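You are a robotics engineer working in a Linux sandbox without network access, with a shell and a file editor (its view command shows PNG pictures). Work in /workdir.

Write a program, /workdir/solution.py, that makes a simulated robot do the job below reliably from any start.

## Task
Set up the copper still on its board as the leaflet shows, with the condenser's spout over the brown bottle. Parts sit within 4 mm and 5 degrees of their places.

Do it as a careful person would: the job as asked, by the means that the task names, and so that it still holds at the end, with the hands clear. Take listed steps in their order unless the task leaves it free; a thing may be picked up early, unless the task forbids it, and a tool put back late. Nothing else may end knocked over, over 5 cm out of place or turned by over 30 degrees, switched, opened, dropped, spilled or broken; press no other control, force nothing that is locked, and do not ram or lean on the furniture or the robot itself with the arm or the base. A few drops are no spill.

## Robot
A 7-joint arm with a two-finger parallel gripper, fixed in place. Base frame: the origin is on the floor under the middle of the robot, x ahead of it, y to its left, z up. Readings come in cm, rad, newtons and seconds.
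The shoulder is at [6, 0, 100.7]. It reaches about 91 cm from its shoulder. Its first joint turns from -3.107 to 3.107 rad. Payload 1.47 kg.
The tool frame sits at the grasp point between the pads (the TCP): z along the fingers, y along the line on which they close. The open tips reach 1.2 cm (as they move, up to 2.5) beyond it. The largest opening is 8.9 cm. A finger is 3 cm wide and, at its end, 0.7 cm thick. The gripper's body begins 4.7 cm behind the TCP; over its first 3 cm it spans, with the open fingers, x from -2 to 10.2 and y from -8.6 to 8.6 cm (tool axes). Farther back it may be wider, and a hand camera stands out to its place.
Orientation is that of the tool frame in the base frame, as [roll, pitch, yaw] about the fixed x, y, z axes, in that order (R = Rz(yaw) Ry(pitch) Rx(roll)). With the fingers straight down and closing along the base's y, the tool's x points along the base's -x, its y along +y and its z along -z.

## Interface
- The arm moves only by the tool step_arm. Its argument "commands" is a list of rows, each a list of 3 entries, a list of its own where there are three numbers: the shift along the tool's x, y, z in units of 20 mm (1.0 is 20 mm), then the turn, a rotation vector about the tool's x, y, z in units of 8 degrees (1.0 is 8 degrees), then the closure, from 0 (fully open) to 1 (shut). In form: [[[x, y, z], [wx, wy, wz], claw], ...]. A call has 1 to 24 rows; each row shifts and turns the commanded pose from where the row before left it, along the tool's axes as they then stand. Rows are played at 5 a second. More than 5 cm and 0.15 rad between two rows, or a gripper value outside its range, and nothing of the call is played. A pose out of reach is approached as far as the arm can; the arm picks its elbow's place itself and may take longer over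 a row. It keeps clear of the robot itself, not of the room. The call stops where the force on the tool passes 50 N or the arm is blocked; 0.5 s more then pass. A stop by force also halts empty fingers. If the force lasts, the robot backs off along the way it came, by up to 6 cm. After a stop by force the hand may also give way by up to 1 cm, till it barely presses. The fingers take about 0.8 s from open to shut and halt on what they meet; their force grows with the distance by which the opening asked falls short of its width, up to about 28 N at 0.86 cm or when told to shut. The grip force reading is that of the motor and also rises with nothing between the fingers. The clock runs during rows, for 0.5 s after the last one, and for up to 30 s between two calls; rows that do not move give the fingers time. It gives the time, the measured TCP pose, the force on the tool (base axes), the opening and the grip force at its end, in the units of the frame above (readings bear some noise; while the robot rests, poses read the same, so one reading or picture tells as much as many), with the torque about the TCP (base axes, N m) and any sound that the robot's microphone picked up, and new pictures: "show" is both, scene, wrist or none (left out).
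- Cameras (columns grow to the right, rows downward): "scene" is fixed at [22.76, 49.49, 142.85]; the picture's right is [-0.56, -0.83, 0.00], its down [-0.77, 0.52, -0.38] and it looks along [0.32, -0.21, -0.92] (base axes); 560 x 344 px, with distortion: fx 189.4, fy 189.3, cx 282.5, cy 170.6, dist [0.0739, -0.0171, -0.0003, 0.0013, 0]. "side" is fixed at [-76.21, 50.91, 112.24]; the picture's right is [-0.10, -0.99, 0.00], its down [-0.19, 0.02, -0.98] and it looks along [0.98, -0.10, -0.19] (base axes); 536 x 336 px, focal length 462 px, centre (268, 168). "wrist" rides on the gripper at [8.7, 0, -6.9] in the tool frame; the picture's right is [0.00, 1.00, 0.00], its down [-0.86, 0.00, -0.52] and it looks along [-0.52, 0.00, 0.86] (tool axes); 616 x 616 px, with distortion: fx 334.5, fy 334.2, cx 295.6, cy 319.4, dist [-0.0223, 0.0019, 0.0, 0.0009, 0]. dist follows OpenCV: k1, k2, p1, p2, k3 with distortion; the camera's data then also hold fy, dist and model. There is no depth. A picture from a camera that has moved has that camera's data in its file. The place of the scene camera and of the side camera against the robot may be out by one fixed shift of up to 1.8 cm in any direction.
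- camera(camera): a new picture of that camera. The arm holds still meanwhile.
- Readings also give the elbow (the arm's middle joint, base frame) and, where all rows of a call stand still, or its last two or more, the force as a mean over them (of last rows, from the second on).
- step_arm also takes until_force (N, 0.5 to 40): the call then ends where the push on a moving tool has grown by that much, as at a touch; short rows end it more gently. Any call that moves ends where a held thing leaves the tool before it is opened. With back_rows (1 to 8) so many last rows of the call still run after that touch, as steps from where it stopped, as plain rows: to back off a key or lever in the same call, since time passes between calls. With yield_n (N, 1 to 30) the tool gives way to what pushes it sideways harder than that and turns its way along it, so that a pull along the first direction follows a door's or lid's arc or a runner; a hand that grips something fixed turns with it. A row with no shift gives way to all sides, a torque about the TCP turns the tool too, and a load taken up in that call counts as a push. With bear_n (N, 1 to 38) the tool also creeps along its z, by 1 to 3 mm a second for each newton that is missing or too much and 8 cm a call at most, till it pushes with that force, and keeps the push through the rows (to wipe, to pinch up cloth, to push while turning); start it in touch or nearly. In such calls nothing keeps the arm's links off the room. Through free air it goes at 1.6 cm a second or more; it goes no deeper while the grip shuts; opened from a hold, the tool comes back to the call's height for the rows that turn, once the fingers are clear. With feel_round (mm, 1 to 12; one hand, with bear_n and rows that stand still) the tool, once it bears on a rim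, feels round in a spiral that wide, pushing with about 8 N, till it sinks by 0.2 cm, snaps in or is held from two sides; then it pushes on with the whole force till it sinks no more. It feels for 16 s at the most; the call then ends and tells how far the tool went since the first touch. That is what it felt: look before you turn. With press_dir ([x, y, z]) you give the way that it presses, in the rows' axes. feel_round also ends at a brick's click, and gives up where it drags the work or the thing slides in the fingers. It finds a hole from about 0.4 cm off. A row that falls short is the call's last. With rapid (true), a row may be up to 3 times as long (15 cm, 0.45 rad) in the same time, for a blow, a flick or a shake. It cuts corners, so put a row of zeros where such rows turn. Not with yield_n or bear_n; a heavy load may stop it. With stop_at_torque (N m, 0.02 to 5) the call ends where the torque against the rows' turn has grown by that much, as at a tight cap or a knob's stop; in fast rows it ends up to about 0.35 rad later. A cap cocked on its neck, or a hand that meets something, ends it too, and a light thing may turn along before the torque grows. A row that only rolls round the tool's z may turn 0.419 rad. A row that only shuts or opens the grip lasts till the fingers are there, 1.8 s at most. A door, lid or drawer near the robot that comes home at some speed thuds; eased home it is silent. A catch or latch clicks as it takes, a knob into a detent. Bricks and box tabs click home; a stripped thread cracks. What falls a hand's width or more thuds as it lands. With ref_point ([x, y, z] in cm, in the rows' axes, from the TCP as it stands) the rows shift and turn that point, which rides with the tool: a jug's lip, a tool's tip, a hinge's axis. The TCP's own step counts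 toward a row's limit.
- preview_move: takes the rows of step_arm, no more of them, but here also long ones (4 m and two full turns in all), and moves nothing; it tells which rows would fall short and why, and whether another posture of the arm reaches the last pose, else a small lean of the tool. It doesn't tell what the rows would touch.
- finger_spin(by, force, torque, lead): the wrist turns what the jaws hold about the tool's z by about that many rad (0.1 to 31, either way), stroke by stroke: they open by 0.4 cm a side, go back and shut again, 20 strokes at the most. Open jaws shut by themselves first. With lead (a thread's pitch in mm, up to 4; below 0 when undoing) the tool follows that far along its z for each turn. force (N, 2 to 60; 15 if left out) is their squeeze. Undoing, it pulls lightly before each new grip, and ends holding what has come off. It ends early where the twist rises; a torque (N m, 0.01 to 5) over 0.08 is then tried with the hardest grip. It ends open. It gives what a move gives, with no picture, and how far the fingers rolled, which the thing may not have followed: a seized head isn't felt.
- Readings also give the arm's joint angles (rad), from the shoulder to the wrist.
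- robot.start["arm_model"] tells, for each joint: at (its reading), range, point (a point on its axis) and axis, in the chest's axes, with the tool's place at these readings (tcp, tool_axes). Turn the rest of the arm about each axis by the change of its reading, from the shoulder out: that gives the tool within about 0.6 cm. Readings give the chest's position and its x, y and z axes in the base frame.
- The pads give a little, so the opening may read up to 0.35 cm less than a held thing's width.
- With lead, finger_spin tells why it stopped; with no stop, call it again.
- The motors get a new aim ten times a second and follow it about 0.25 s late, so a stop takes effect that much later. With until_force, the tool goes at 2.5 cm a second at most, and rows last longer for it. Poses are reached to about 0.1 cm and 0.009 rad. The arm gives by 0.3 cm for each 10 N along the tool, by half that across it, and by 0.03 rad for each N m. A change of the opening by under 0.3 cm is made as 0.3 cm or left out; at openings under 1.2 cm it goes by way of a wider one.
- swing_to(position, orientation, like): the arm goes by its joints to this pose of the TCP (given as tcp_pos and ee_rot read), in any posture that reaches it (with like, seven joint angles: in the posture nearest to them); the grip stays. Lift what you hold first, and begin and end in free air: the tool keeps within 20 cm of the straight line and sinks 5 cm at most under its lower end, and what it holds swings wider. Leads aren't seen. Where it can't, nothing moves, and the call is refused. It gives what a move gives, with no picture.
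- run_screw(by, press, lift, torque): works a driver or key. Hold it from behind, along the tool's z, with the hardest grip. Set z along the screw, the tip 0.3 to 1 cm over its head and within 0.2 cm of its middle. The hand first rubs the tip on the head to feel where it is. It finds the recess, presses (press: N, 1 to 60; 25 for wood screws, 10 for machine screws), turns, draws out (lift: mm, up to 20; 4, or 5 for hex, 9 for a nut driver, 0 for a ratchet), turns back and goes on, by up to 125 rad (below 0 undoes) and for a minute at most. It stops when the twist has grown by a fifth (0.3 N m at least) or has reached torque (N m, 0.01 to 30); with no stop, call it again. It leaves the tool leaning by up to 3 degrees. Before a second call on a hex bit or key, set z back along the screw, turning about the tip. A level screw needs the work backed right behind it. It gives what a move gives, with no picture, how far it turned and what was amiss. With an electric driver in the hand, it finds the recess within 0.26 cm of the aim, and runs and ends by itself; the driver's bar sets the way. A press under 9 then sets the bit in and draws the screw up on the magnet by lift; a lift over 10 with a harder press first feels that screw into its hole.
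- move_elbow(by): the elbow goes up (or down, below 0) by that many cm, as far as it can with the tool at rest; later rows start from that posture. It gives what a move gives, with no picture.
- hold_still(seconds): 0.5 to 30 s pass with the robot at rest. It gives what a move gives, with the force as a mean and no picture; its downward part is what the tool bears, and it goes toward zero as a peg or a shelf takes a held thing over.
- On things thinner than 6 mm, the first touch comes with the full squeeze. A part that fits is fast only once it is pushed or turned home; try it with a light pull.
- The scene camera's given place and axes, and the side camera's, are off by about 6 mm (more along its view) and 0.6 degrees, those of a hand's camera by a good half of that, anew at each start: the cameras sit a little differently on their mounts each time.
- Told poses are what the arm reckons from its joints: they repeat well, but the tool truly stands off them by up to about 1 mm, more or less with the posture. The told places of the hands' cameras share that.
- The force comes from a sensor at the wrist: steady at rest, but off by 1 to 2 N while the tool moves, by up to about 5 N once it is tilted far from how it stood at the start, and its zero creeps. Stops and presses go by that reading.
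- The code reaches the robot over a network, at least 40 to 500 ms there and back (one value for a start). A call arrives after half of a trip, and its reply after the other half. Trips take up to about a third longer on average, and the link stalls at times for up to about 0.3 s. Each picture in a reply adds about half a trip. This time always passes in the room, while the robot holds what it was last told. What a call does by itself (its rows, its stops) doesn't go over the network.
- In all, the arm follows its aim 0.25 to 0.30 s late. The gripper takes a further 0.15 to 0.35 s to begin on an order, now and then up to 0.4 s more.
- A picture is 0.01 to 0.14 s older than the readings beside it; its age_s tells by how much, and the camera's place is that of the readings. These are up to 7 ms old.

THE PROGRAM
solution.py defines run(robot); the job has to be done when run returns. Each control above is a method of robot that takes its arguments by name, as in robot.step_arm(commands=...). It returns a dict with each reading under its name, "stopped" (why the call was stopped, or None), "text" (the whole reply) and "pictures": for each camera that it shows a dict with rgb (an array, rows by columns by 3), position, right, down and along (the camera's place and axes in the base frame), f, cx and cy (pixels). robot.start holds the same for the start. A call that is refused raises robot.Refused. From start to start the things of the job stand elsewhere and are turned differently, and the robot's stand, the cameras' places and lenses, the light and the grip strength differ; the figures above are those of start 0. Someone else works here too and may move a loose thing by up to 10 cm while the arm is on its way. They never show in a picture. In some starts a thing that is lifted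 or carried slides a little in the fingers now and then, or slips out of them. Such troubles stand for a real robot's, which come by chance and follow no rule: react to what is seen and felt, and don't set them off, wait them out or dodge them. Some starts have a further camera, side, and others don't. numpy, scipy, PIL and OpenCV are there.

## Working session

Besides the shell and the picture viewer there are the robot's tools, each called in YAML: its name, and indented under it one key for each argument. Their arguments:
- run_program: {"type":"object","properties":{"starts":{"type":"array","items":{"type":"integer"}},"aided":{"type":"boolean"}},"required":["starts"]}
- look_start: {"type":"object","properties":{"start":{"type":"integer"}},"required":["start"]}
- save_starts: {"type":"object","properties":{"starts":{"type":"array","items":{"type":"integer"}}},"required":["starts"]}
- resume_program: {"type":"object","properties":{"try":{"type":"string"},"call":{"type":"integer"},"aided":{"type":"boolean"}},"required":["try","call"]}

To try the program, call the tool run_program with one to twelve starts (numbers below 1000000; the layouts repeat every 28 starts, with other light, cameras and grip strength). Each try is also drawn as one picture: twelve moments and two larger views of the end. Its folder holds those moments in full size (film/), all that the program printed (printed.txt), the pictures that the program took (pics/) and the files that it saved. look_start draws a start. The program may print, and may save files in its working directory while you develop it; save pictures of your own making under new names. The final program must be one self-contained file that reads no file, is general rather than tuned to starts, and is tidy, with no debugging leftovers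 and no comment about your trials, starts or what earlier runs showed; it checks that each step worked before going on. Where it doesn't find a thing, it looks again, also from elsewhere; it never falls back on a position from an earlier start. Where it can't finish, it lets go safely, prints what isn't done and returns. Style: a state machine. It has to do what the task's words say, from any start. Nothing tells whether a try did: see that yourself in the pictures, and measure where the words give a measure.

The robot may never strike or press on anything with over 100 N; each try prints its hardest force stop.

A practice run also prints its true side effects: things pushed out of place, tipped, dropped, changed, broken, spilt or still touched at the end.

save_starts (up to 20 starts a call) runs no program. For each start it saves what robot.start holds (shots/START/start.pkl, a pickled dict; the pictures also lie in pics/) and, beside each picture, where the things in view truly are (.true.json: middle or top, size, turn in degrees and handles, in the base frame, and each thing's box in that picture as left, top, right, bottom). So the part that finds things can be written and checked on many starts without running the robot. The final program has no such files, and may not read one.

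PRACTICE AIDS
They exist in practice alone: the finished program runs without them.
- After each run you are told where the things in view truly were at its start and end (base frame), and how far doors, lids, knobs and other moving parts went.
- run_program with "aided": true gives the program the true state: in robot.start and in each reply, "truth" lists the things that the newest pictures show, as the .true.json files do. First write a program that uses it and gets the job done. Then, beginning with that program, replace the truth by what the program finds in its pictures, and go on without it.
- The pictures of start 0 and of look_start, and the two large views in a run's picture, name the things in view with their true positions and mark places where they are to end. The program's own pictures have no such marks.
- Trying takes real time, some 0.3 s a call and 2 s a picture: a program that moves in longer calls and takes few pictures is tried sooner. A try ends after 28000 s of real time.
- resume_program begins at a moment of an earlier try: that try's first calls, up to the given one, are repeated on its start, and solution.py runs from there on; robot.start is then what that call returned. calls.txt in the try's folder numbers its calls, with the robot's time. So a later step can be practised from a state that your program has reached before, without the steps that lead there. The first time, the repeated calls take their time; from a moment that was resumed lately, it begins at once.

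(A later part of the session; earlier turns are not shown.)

```bash
cd /workdir; ls runs/043_start1147 | head; ls runs/043_start1147/pics | wc -l; head -20 runs/043_start1147/calls.txt; cat tools/t_ends.py | head -40; ls runs/043_start1147/pics | head
```

```text
calls.txt
film
film.png
pics
printed.txt
solution.py
250
1 2.0 s step_arm
2 5.6 s swing_to
3 5.7 s camera
4 8.0 s swing_to
5 8.0 s camera
6 9.5 s swing_to
7 9.5 s camera
8 19.6 s step_arm
9 19.7 s camera
10 21.9 s step_arm
11 22.0 s camera
12 25.5 s step_arm
13 25.6 s camera
14 27.1 s swing_to
15 29.4 s step_arm
16 29.4 s camera
17 32.7 s step_arm
18 32.7 s camera
19 35.6 s step_arm
20 35.6 s camera
exec(open('/workdir/tools/dev.py').read())
rows={n:[] for n in PARTS}; yaws={n:[] for n in PARTS}; est={n:[] for n in PARTS}; runs=[]
for f in sorted(glob.glob('/workdir/runs/%s_start*/data.pkl'%sys.argv[1])):
    d=pickle.load(open(f,'rb')); T={n:Pose(*q) for n,q in d['things'].items()}
    tr={};first={}
    for v in d['views']:
        for t in v['truth'] or []: tr[t['name']]=t; first.setdefault(t['name'],t)
    p=first['swan neck pipe']; F=Pose.upright(vec(*p['centre'])*[1,1,0],rad(p['yaw']+90))@Pose((15.5,-0.3,0))
    if abs(tr['dial thermometer']['centre'][2]-102.1)>0.3: continue
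    runs.append(f.split('/')[-2])
    for n in PARTS:
        t=tr[TRUE[n]]; rows[n].append(F.local(true_pose(t).p)[:2]); yaws[n].append((t['yaw']-np.degrees(F.yaw),t['tilt'])); est[n].append(F.local(T[n].p)[:2])
for n in PARTS:
    a=np.array(rows[n]); print('%-12s'%n,'mean',a.mean(0),'sd',a.std(0),'max dev %.2f'%norm(a-a.mean(0)).max(),'max |x| %.2f'%abs(a[:,0]).max(),'tilt',max(y[1] for y in yaws[n]),'est-true',(np.array(est[n])-a).mean(0))
for r,c,k,y,e in zip(runs,rows['coil'],rows['cup'],yaws['coil'],est['coil']): print(r,c,c-k,y,e)
print([round(y[0]+90) for y in yaws['cup']],[round(y[0]+90) for y in yaws['pipe']])
000_scene.json
000_scene.png
000_side.json
000_side.png
000_wrist.json
000_wrist.png
004_wrist.json
004_wrist.png
006_wrist.json
006_wrist.png
```

View /workdir/runs/043_start1147/film.png

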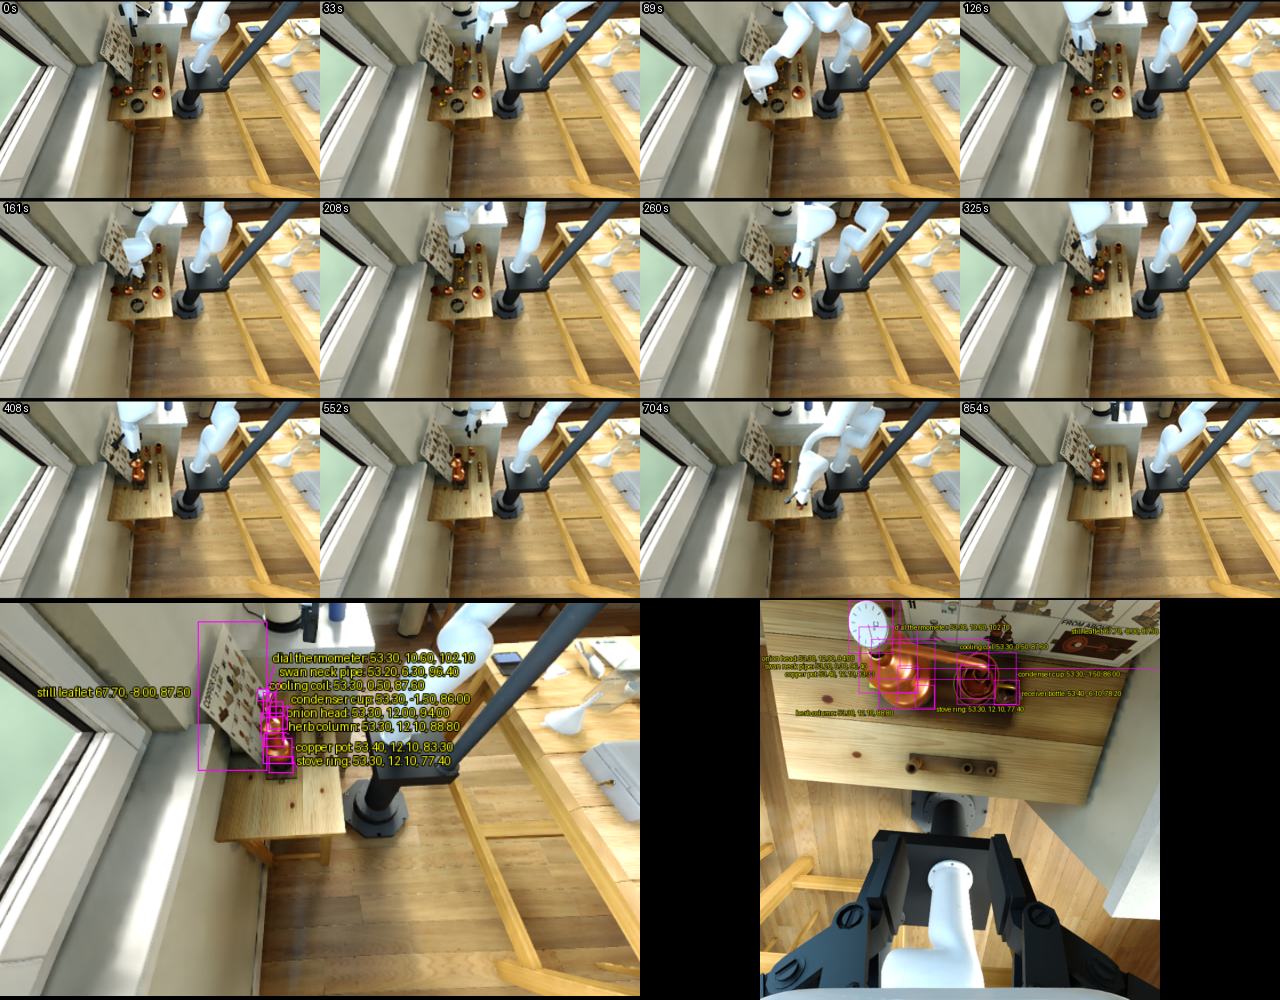

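```bash
cd /workdir; cat runs/043_start1147/pics/004_wrist.json | head -c 900; echo; for r in runs/043_start*; do echo $r $(awk '{print $4}' $r/calls.txt | sort | uniq -c | tr '\n' ' ') $(awk 'NF>4' $r/calls.txt | wc -l); done; awk 'NF>4' runs/043_start1147/calls.txt | head; cat runs/043_start1147/printed.txt; cat src/60_arm.py
```

```text
{"position": [53.68, -4.08, 128.11], "right": [-0.0866, -0.9963, 0.0025], "down": [-0.9963, 0.0866, 0.0023], "along": [-0.0024, -0.0024, -1.0], "f": 334.5, "cx": 295.6, "cy": 319.4, "fy": 334.2, "dist": [-0.0223, 0.0019, 0.0, 0.0009, 0], "model": "radial", "age_s": 0.049}
runs/043_start1139 89 camera 223 step_arm 12 swing_to 0
runs/043_start1140 91 camera 246 step_arm 20 swing_to 0
runs/043_start1141 88 camera 226 step_arm 19 swing_to 0
runs/043_start1142 97 camera 240 step_arm 22 swing_to 0
runs/043_start1143 83 camera 209 step_arm 14 swing_to 0
runs/043_start1144 89 camera 218 step_arm 16 swing_to 0
runs/043_start1145 99 camera 237 step_arm 18 swing_to 0
runs/043_start1146 89 camera 221 step_arm 12 swing_to 0
runs/043_start1147 122 camera 287 step_arm 33 swing_to 0
runs/043_start1148 93 camera 230 step_arm 18 swing_to 0
The still is set up.


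# ---------------------------------------------------------------------------
# The arm
# ---------------------------------------------------------------------------

FINGERS_DOWN = np.diag([1.0, -1.0, -1.0])


def hand_pose(point, heading, tilt=0.0, roll=0.0):
    """The camera's side of the hand faces heading, and the fingers lean that way by tilt."""
    return Pose(point, rotation(UP * heading) @ rotation(vec(0, -tilt, 0)) @ rotation(vec(roll, 0, 0)) @ FINGERS_DOWN)


def hand_angles(pose):
    """Heading, tilt and roll of a hand pose."""
    R = pose.R
    return vec(np.arctan2(R[1, 0], R[0, 0]), np.arcsin(np.clip(R[2, 0], -1, 1)), np.arctan2(-R[2, 1], -R[2, 2]))


def hand_balls(width):
    """The hand as balls (x, y, z, radius) in the tool frame; the fingers' corners have no radius."""
    half, tip = width / 2, finger_reach(width)
    balls = [(9.35, 0, -8.0, 2.1), (6.8, 0, -9.6, 1.6), (-3.8, 0, -9.8, 2.0), (-3.8, 0, -12.6, 2.0)]
    balls += [(x, y, z, 1.15) for x in (-1.2, 1.2) for y in (-3.7, -1.25, 1.25, 3.7) for z in (-5.7, -7.4)]
    balls += [(*level(angle, 3.4)[:2], -9.7, 1.8) for angle in rad(np.arange(0, 360, 36))]
    balls += [(0, 0, z, 5.2) for z in (-13, -16, -19, -22, -25)]
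    base, knuckle, body = vec(half + 0.6, tip - 4.4), vec(4.1 + 0.8 * half, -4 - 0.5 * half), vec(3.2, -8.5)
    links = [base, (2 * base + knuckle) / 3, (base + 2 * knuckle) / 3, knuckle, (knuckle + body) / 2]
    for side in (-1, 1):
        balls += [(x, side * (half + y), tip - z, 0) for x in (-1.5, -0.5, 0.5, 1.5)
                  for y, z in ((0, 0), (0.7, 0), (0, 1.1), (1.3, 1.1), (0, 2.3), (1.4, 2.3), (0, 3.5), (1.55, 3.5))]
        balls += [(x, side * y, z, 1.2) for x in (-0.8, 0.8) for y, z in links]
    return np.array(balls)


class Kinematics:
    """The arm's joints, with the elbow kept straight above the line to the wrist."""

    MOVING = [0, 1, 3, 4, 5, 6]
    LINK_RADIUS = 6.0

    def __init__(self, start):
        model = start["arm_model"]
        chest = Pose(start["chest position"], np.array(start["chest axes"]).T)
        self.at, self.range = np.array(model["at"]), np.array(model["range"])
        self.points = chest(model["point"])
        self.axes = unit(np.array(model["axis"]) @ chest.R.T)
        self.tool = chest @ Pose(model["tcp"], np.array(model["tool_axes"]).T)
        self.shoulder = self.points[1]
        self.stretch = norm(self.points[3] - self.shoulder) + norm(self.points[5] - self.points[3])

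    def azimuth(self, point):
        return np.arctan2(point[..., 1] - self.shoulder[1], point[..., 0] - self.shoulder[0])

    def around(self, azimuth, radius, height):
        return self.shoulder * [1, 1, 0] + level(azimuth, radius) + UP * height

    def forward(self, joints):
        """For rows of joint angles: the TCP, the tool's axes, and each joint's point and axis."""
        R, p = np.tile(np.eye(3), (len(joints), 1, 1)), np.zeros((len(joints), 3))
        points, axes = [], []
        for point, axis, angle in zip(self.points, self.axes, (joints - self.at).T):
            points.append(R @ point + p)
            axes.append(R @ axis)
            K = np.cross(np.eye(3), axis)
            R = R @ (np.eye(3) + np.sin(angle)[:, None, None] * K + (1 - np.cos(angle))[:, None, None] * (K @ K))
            p = points[-1] - R @ point
        return R @ self.tool.p + p, R @ self.tool.R, np.stack(points, 1), np.stack(axes, 1)

    def solve(self, places, frames):
        """Joint angles for tool poses, how much reach (cm) each has to spare, and points along the forearm."""
        joints = np.tile(vec(0, 0.3, 0, 1.8, 0, 1.3, 0), (len(places), 1))
        joints[:, 0] = self.azimuth(places - 25 * frames[:, :, 2])
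        joints[:, 6] = wrap(joints[:, 0] - np.arctan2(frames[:, 0, 1], -frames[:, 1, 1]))
        for _ in range(14):
            p, R, points, axes = self.forward(joints)
            miss = np.c_[places - p, 20 * Rotation.from_matrix(frames @ R.transpose(0, 2, 1)).as_rotvec()]
            if norm(miss).max() < 0.02:
                break
            J = np.concatenate([np.cross(axes, p[:, None] - points), 20 * axes], 2)[:, self.MOVING]
            step = np.linalg.solve(J @ J.transpose(0, 2, 1) + np.eye(6), J @ miss[..., None])[..., 0]
            joints[:, self.MOVING] += step * np.minimum(1, 0.5 / np.abs(step).max(1, initial=1e-9))[:, None]
        joints[:, 6] = wrap(joints[:, 6])
        spare = np.minimum.reduce([
            self.stretch - norm(points[:, 5] - self.shoulder) - 0.7,
            20 * (np.minimum(joints - self.range[:, 0], self.range[:, 1] - joints).min(1) - 0.2),
            20 * (joints[:, 5] - 0.15),
            20 * (1.4 - np.abs(joints[:, 4]))])
        forearm = points[:, 5, None] - np.arange(0, 31, 5)[:, None] * axes[:, 4, None]
        return joints, np.where(norm(miss) < 0.1, spare, -1.0), forearm

    def posture(self, pose):
        return self.solve(pose.p[None], pose.R[None])[0][0]

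    def turning(self, a, b):
        """The change of the hand's angles from a to b, the way round that the last joint allows."""
        start, end, bearing = hand_angles(a), hand_angles(b), self.azimuth(np.array([a.p, b.p]))
        change = wrap(end - start)
        if abs(change[0]) > 0.3:
            change[0] = wrap(end[0] - bearing[1]) + wrap(bearing[1] - bearing[0]) - wrap(start[0] - bearing[0])
        return change

    def between(self, a, b, spacing=2.0, turn=0.12, eased=False):
        """Poses on the straight way from a to b."""
        start, change = hand_angles(a), self.turning(a, b)
        count = int(np.ceil(max(norm(b.p - a.p) / spacing, norm(change) / turn, 1e-6)))
        pace = np.ones(count)
        if eased:
            pace = np.minimum(np.minimum(np.arange(count + 2) + 1, np.arange(count + 2, 0, -1)), 3.0)
        return [hand_pose(a.p + s * (b.p - a.p), *(start + s * change)) for s in np.cumsum(pace) / pace.sum()]


class Arm:
    """Sends moves to the robot and keeps its last readings."""

    def __init__(self, robot):
        self.robot, self.kin, self.mount = robot, Kinematics(robot.start), Mount()
        self.opening = OPEN
        self.aim = None  # the commanded pose, from which the next row counts
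        self.read(robot.start)

    def read(self, reply):
        """Take in a reply; False if the robot stopped short."""
        self.pose = Pose(reply["tcp_pos"], Rotation.from_euler("xyz", reply["ee_rot"]).as_matrix())
        self.width, self.joints = reply["grip_width"], vec(*reply["joint angles"])
        self.force = norm(vec(*reply["wrist_force"]))
        stopped = reply["stopped"] or "out of reach" in reply["text"]
        if stopped or not self.aim or not self.pose.near(self.aim, 1.5, 0.1):
            self.aim = self.pose
            return False
        return True

    def follow(self, poses, **options):
        """Go through the poses; False if the robot stopped short."""
        claw = float(np.clip(1 - self.opening / OPEN, 0, 1))
        for first in range(0, len(poses), 24):
            rows = []
            for pose in poses[first:first + 24]:
                step = self.aim.inverse() @ pose
                rows.append([(step.p / 2).tolist(), (Rotation.from_matrix(step.R).as_rotvec() / rad(8)).tolist(), claw])
                self.aim = pose
            if not self.read(self.robot.step_arm(commands=rows, **options)):
                return False
        return True

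    def travel(self, goal, spacing=3.5):
        """Go straight to a pose in free air; False if the hand stopped short or met something."""
        poses = [self.aim] + self.kin.between(self.aim, goal, spacing, 0.13, eased=True)
        if not self.follow(poses[1:]):
            return False
        if self.force > 8:
            self.follow(poses[-2:-7:-1])
            return False
        self.aim = self.pose  # rows count from one another, so errors would add up
        return self.pose.near(goal, 0.4, 0.03) or self.follow(self.kin.between(self.aim, goal, 0.4, 0.02))

    def creep(self, goal, spacing, force):
        """Go straight and slowly; False if the hand met something."""
        poses = self.kin.between(self.aim, goal, spacing, 0.02) + [goal]
        for end in range(len(poses) % 24 or 24, len(poses) + 1, 24):
            if not self.follow(poses[max(end - 24, 0):end], until_force=force):
                return False
            if norm(self.pose.p - self.aim.p) > 0.25 + spacing:  # a touch too light to end the call
                self.follow([self.pose])
                return False
        return True

    def swing(self, pose):
        """Go to a pose in free air by the joints, ending with the elbow up."""
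        try:
            reply = self.robot.swing_to(position=pose.p.tolist(), like=self.kin.posture(pose).tolist(),
                                        orientation=Rotation.from_matrix(pose.R).as_euler("xyz").tolist())
        except self.robot.Refused:
            return False
        self.aim = pose
        return self.read(reply)

    def grip(self, opening):
        self.opening = float(np.clip(opening, 0, OPEN))
        return self.follow([self.aim])

    def look(self):
        picture = self.robot.camera(camera="wrist")["pictures"]["wrist"]
        return View(picture, self.pose, self.width, self.mount)
```

```bash
cd /workdir; cat > /tmp/sheet.py <<'E'
import sys,glob,cv2,numpy as np
run,a,b=sys.argv[1],int(sys.argv[2]),int(sys.argv[3]); S=int(sys.argv[4]) if len(sys.argv)>4 else 200; C=1600//S
fs=[f for f in sorted(glob.glob(f'/workdir/runs/{run}/pics/*_wrist.png')) if a<=int(f.split('/')[-1][:3])<=b]
ims=[]
for f in fs:
    im=cv2.resize(cv2.imread(f),(S,S),interpolation=cv2.INTER_AREA); cv2.putText(im,f.split('/')[-1][:3],(3,16),0,0.55,(0,255,255),2); ims.append(im)
while len(ims)%C: ims.append(np.zeros_like(ims[0]))
cv2.imwrite('/workdir/view/a.jpg',np.vstack([np.hstack(ims[i:i+C]) for i in range(0,len(ims),C)]),[1,88]); print(len(fs))
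E
python /tmp/sheet.py 043_start1147 240 445
```

```text
52
```

View /workdir/view/a.jpg

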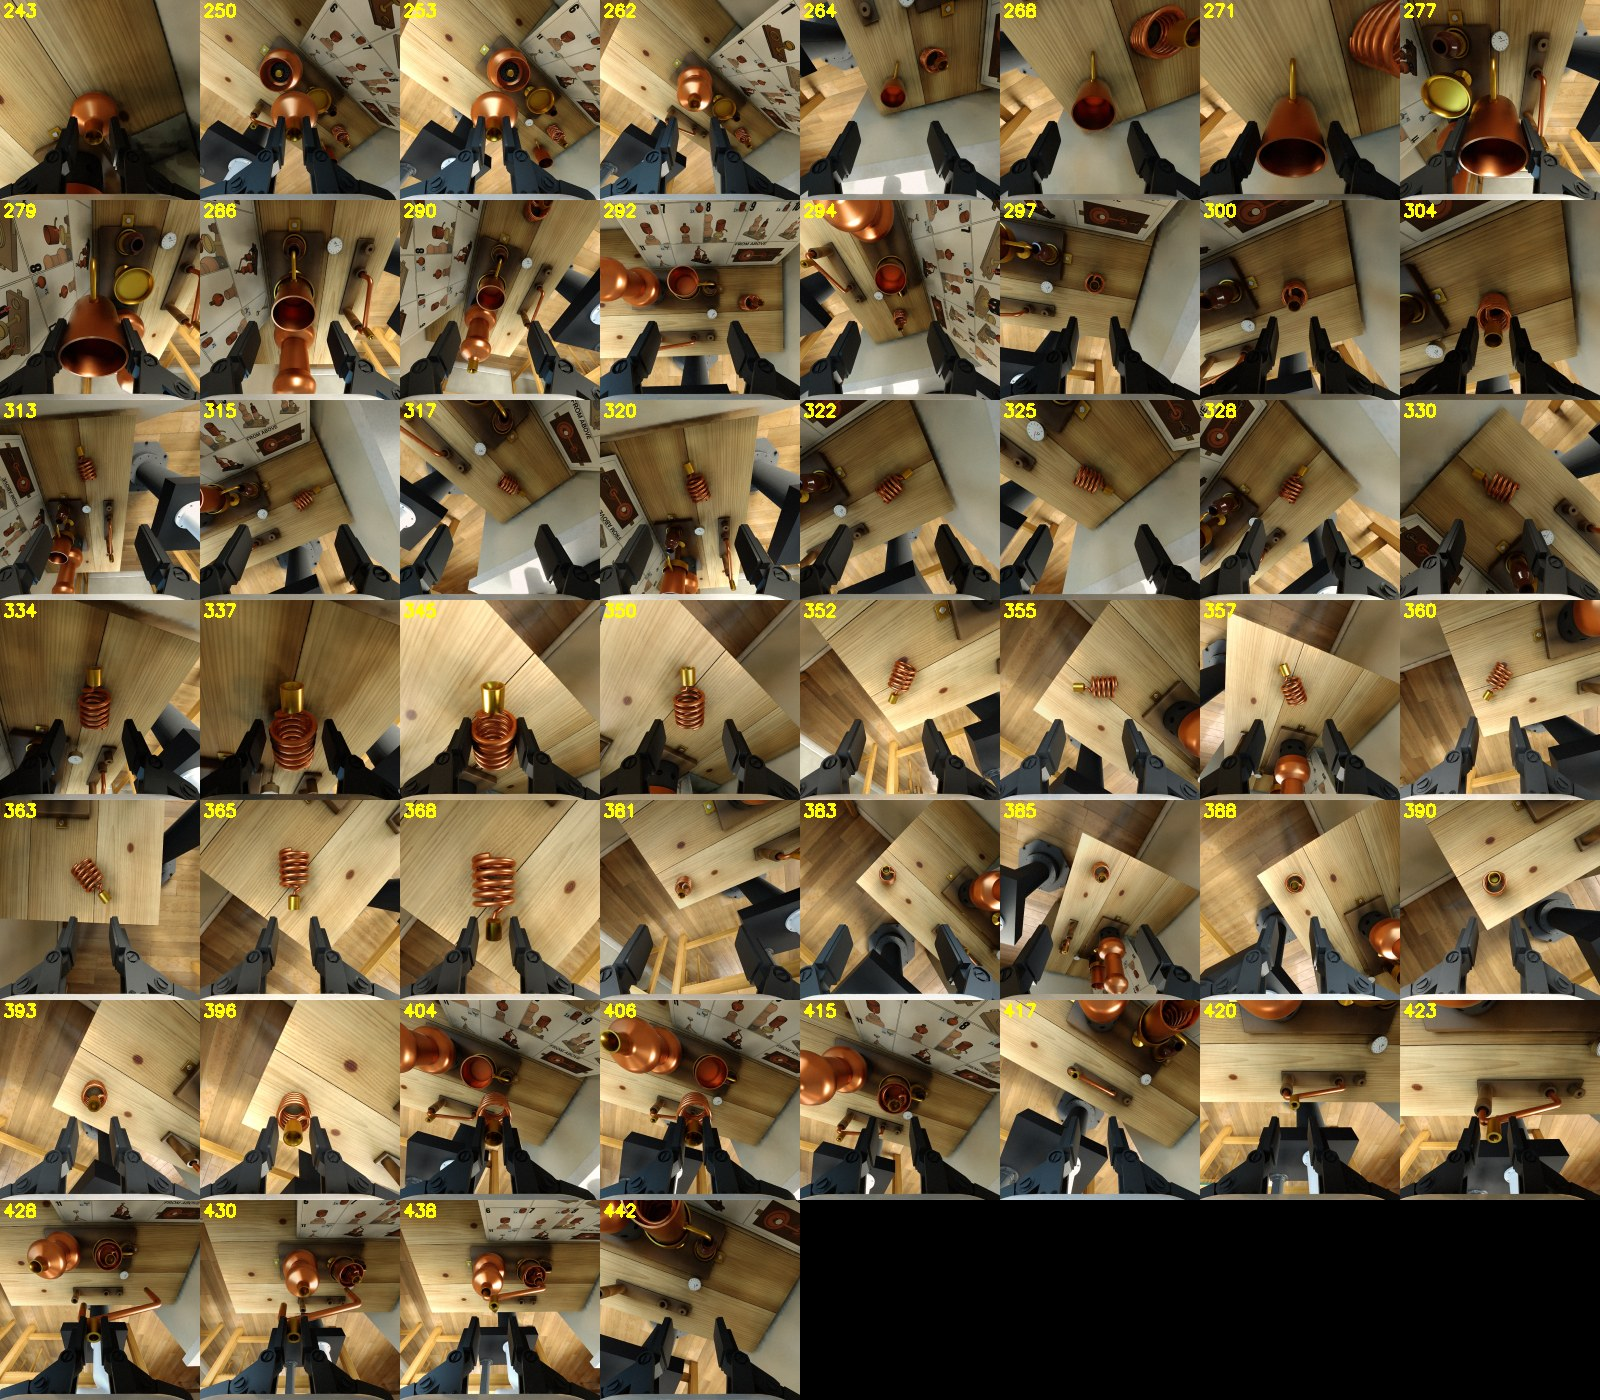

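```bash
cd /workdir; python /tmp/sheet.py 043_start1145 30 999 160; cp view/a.jpg view/b.jpg; python /tmp/sheet.py 043_start1142 30 999 160; cp view/a.jpg view/c.jpg; python /tmp/sheet.py 043_start1140 30 999 160;  cp view/a.jpg view/d.jpg; python /tmp/sheet.py 043_start1148 30 999 160
```

```text
89
88
82
83
```

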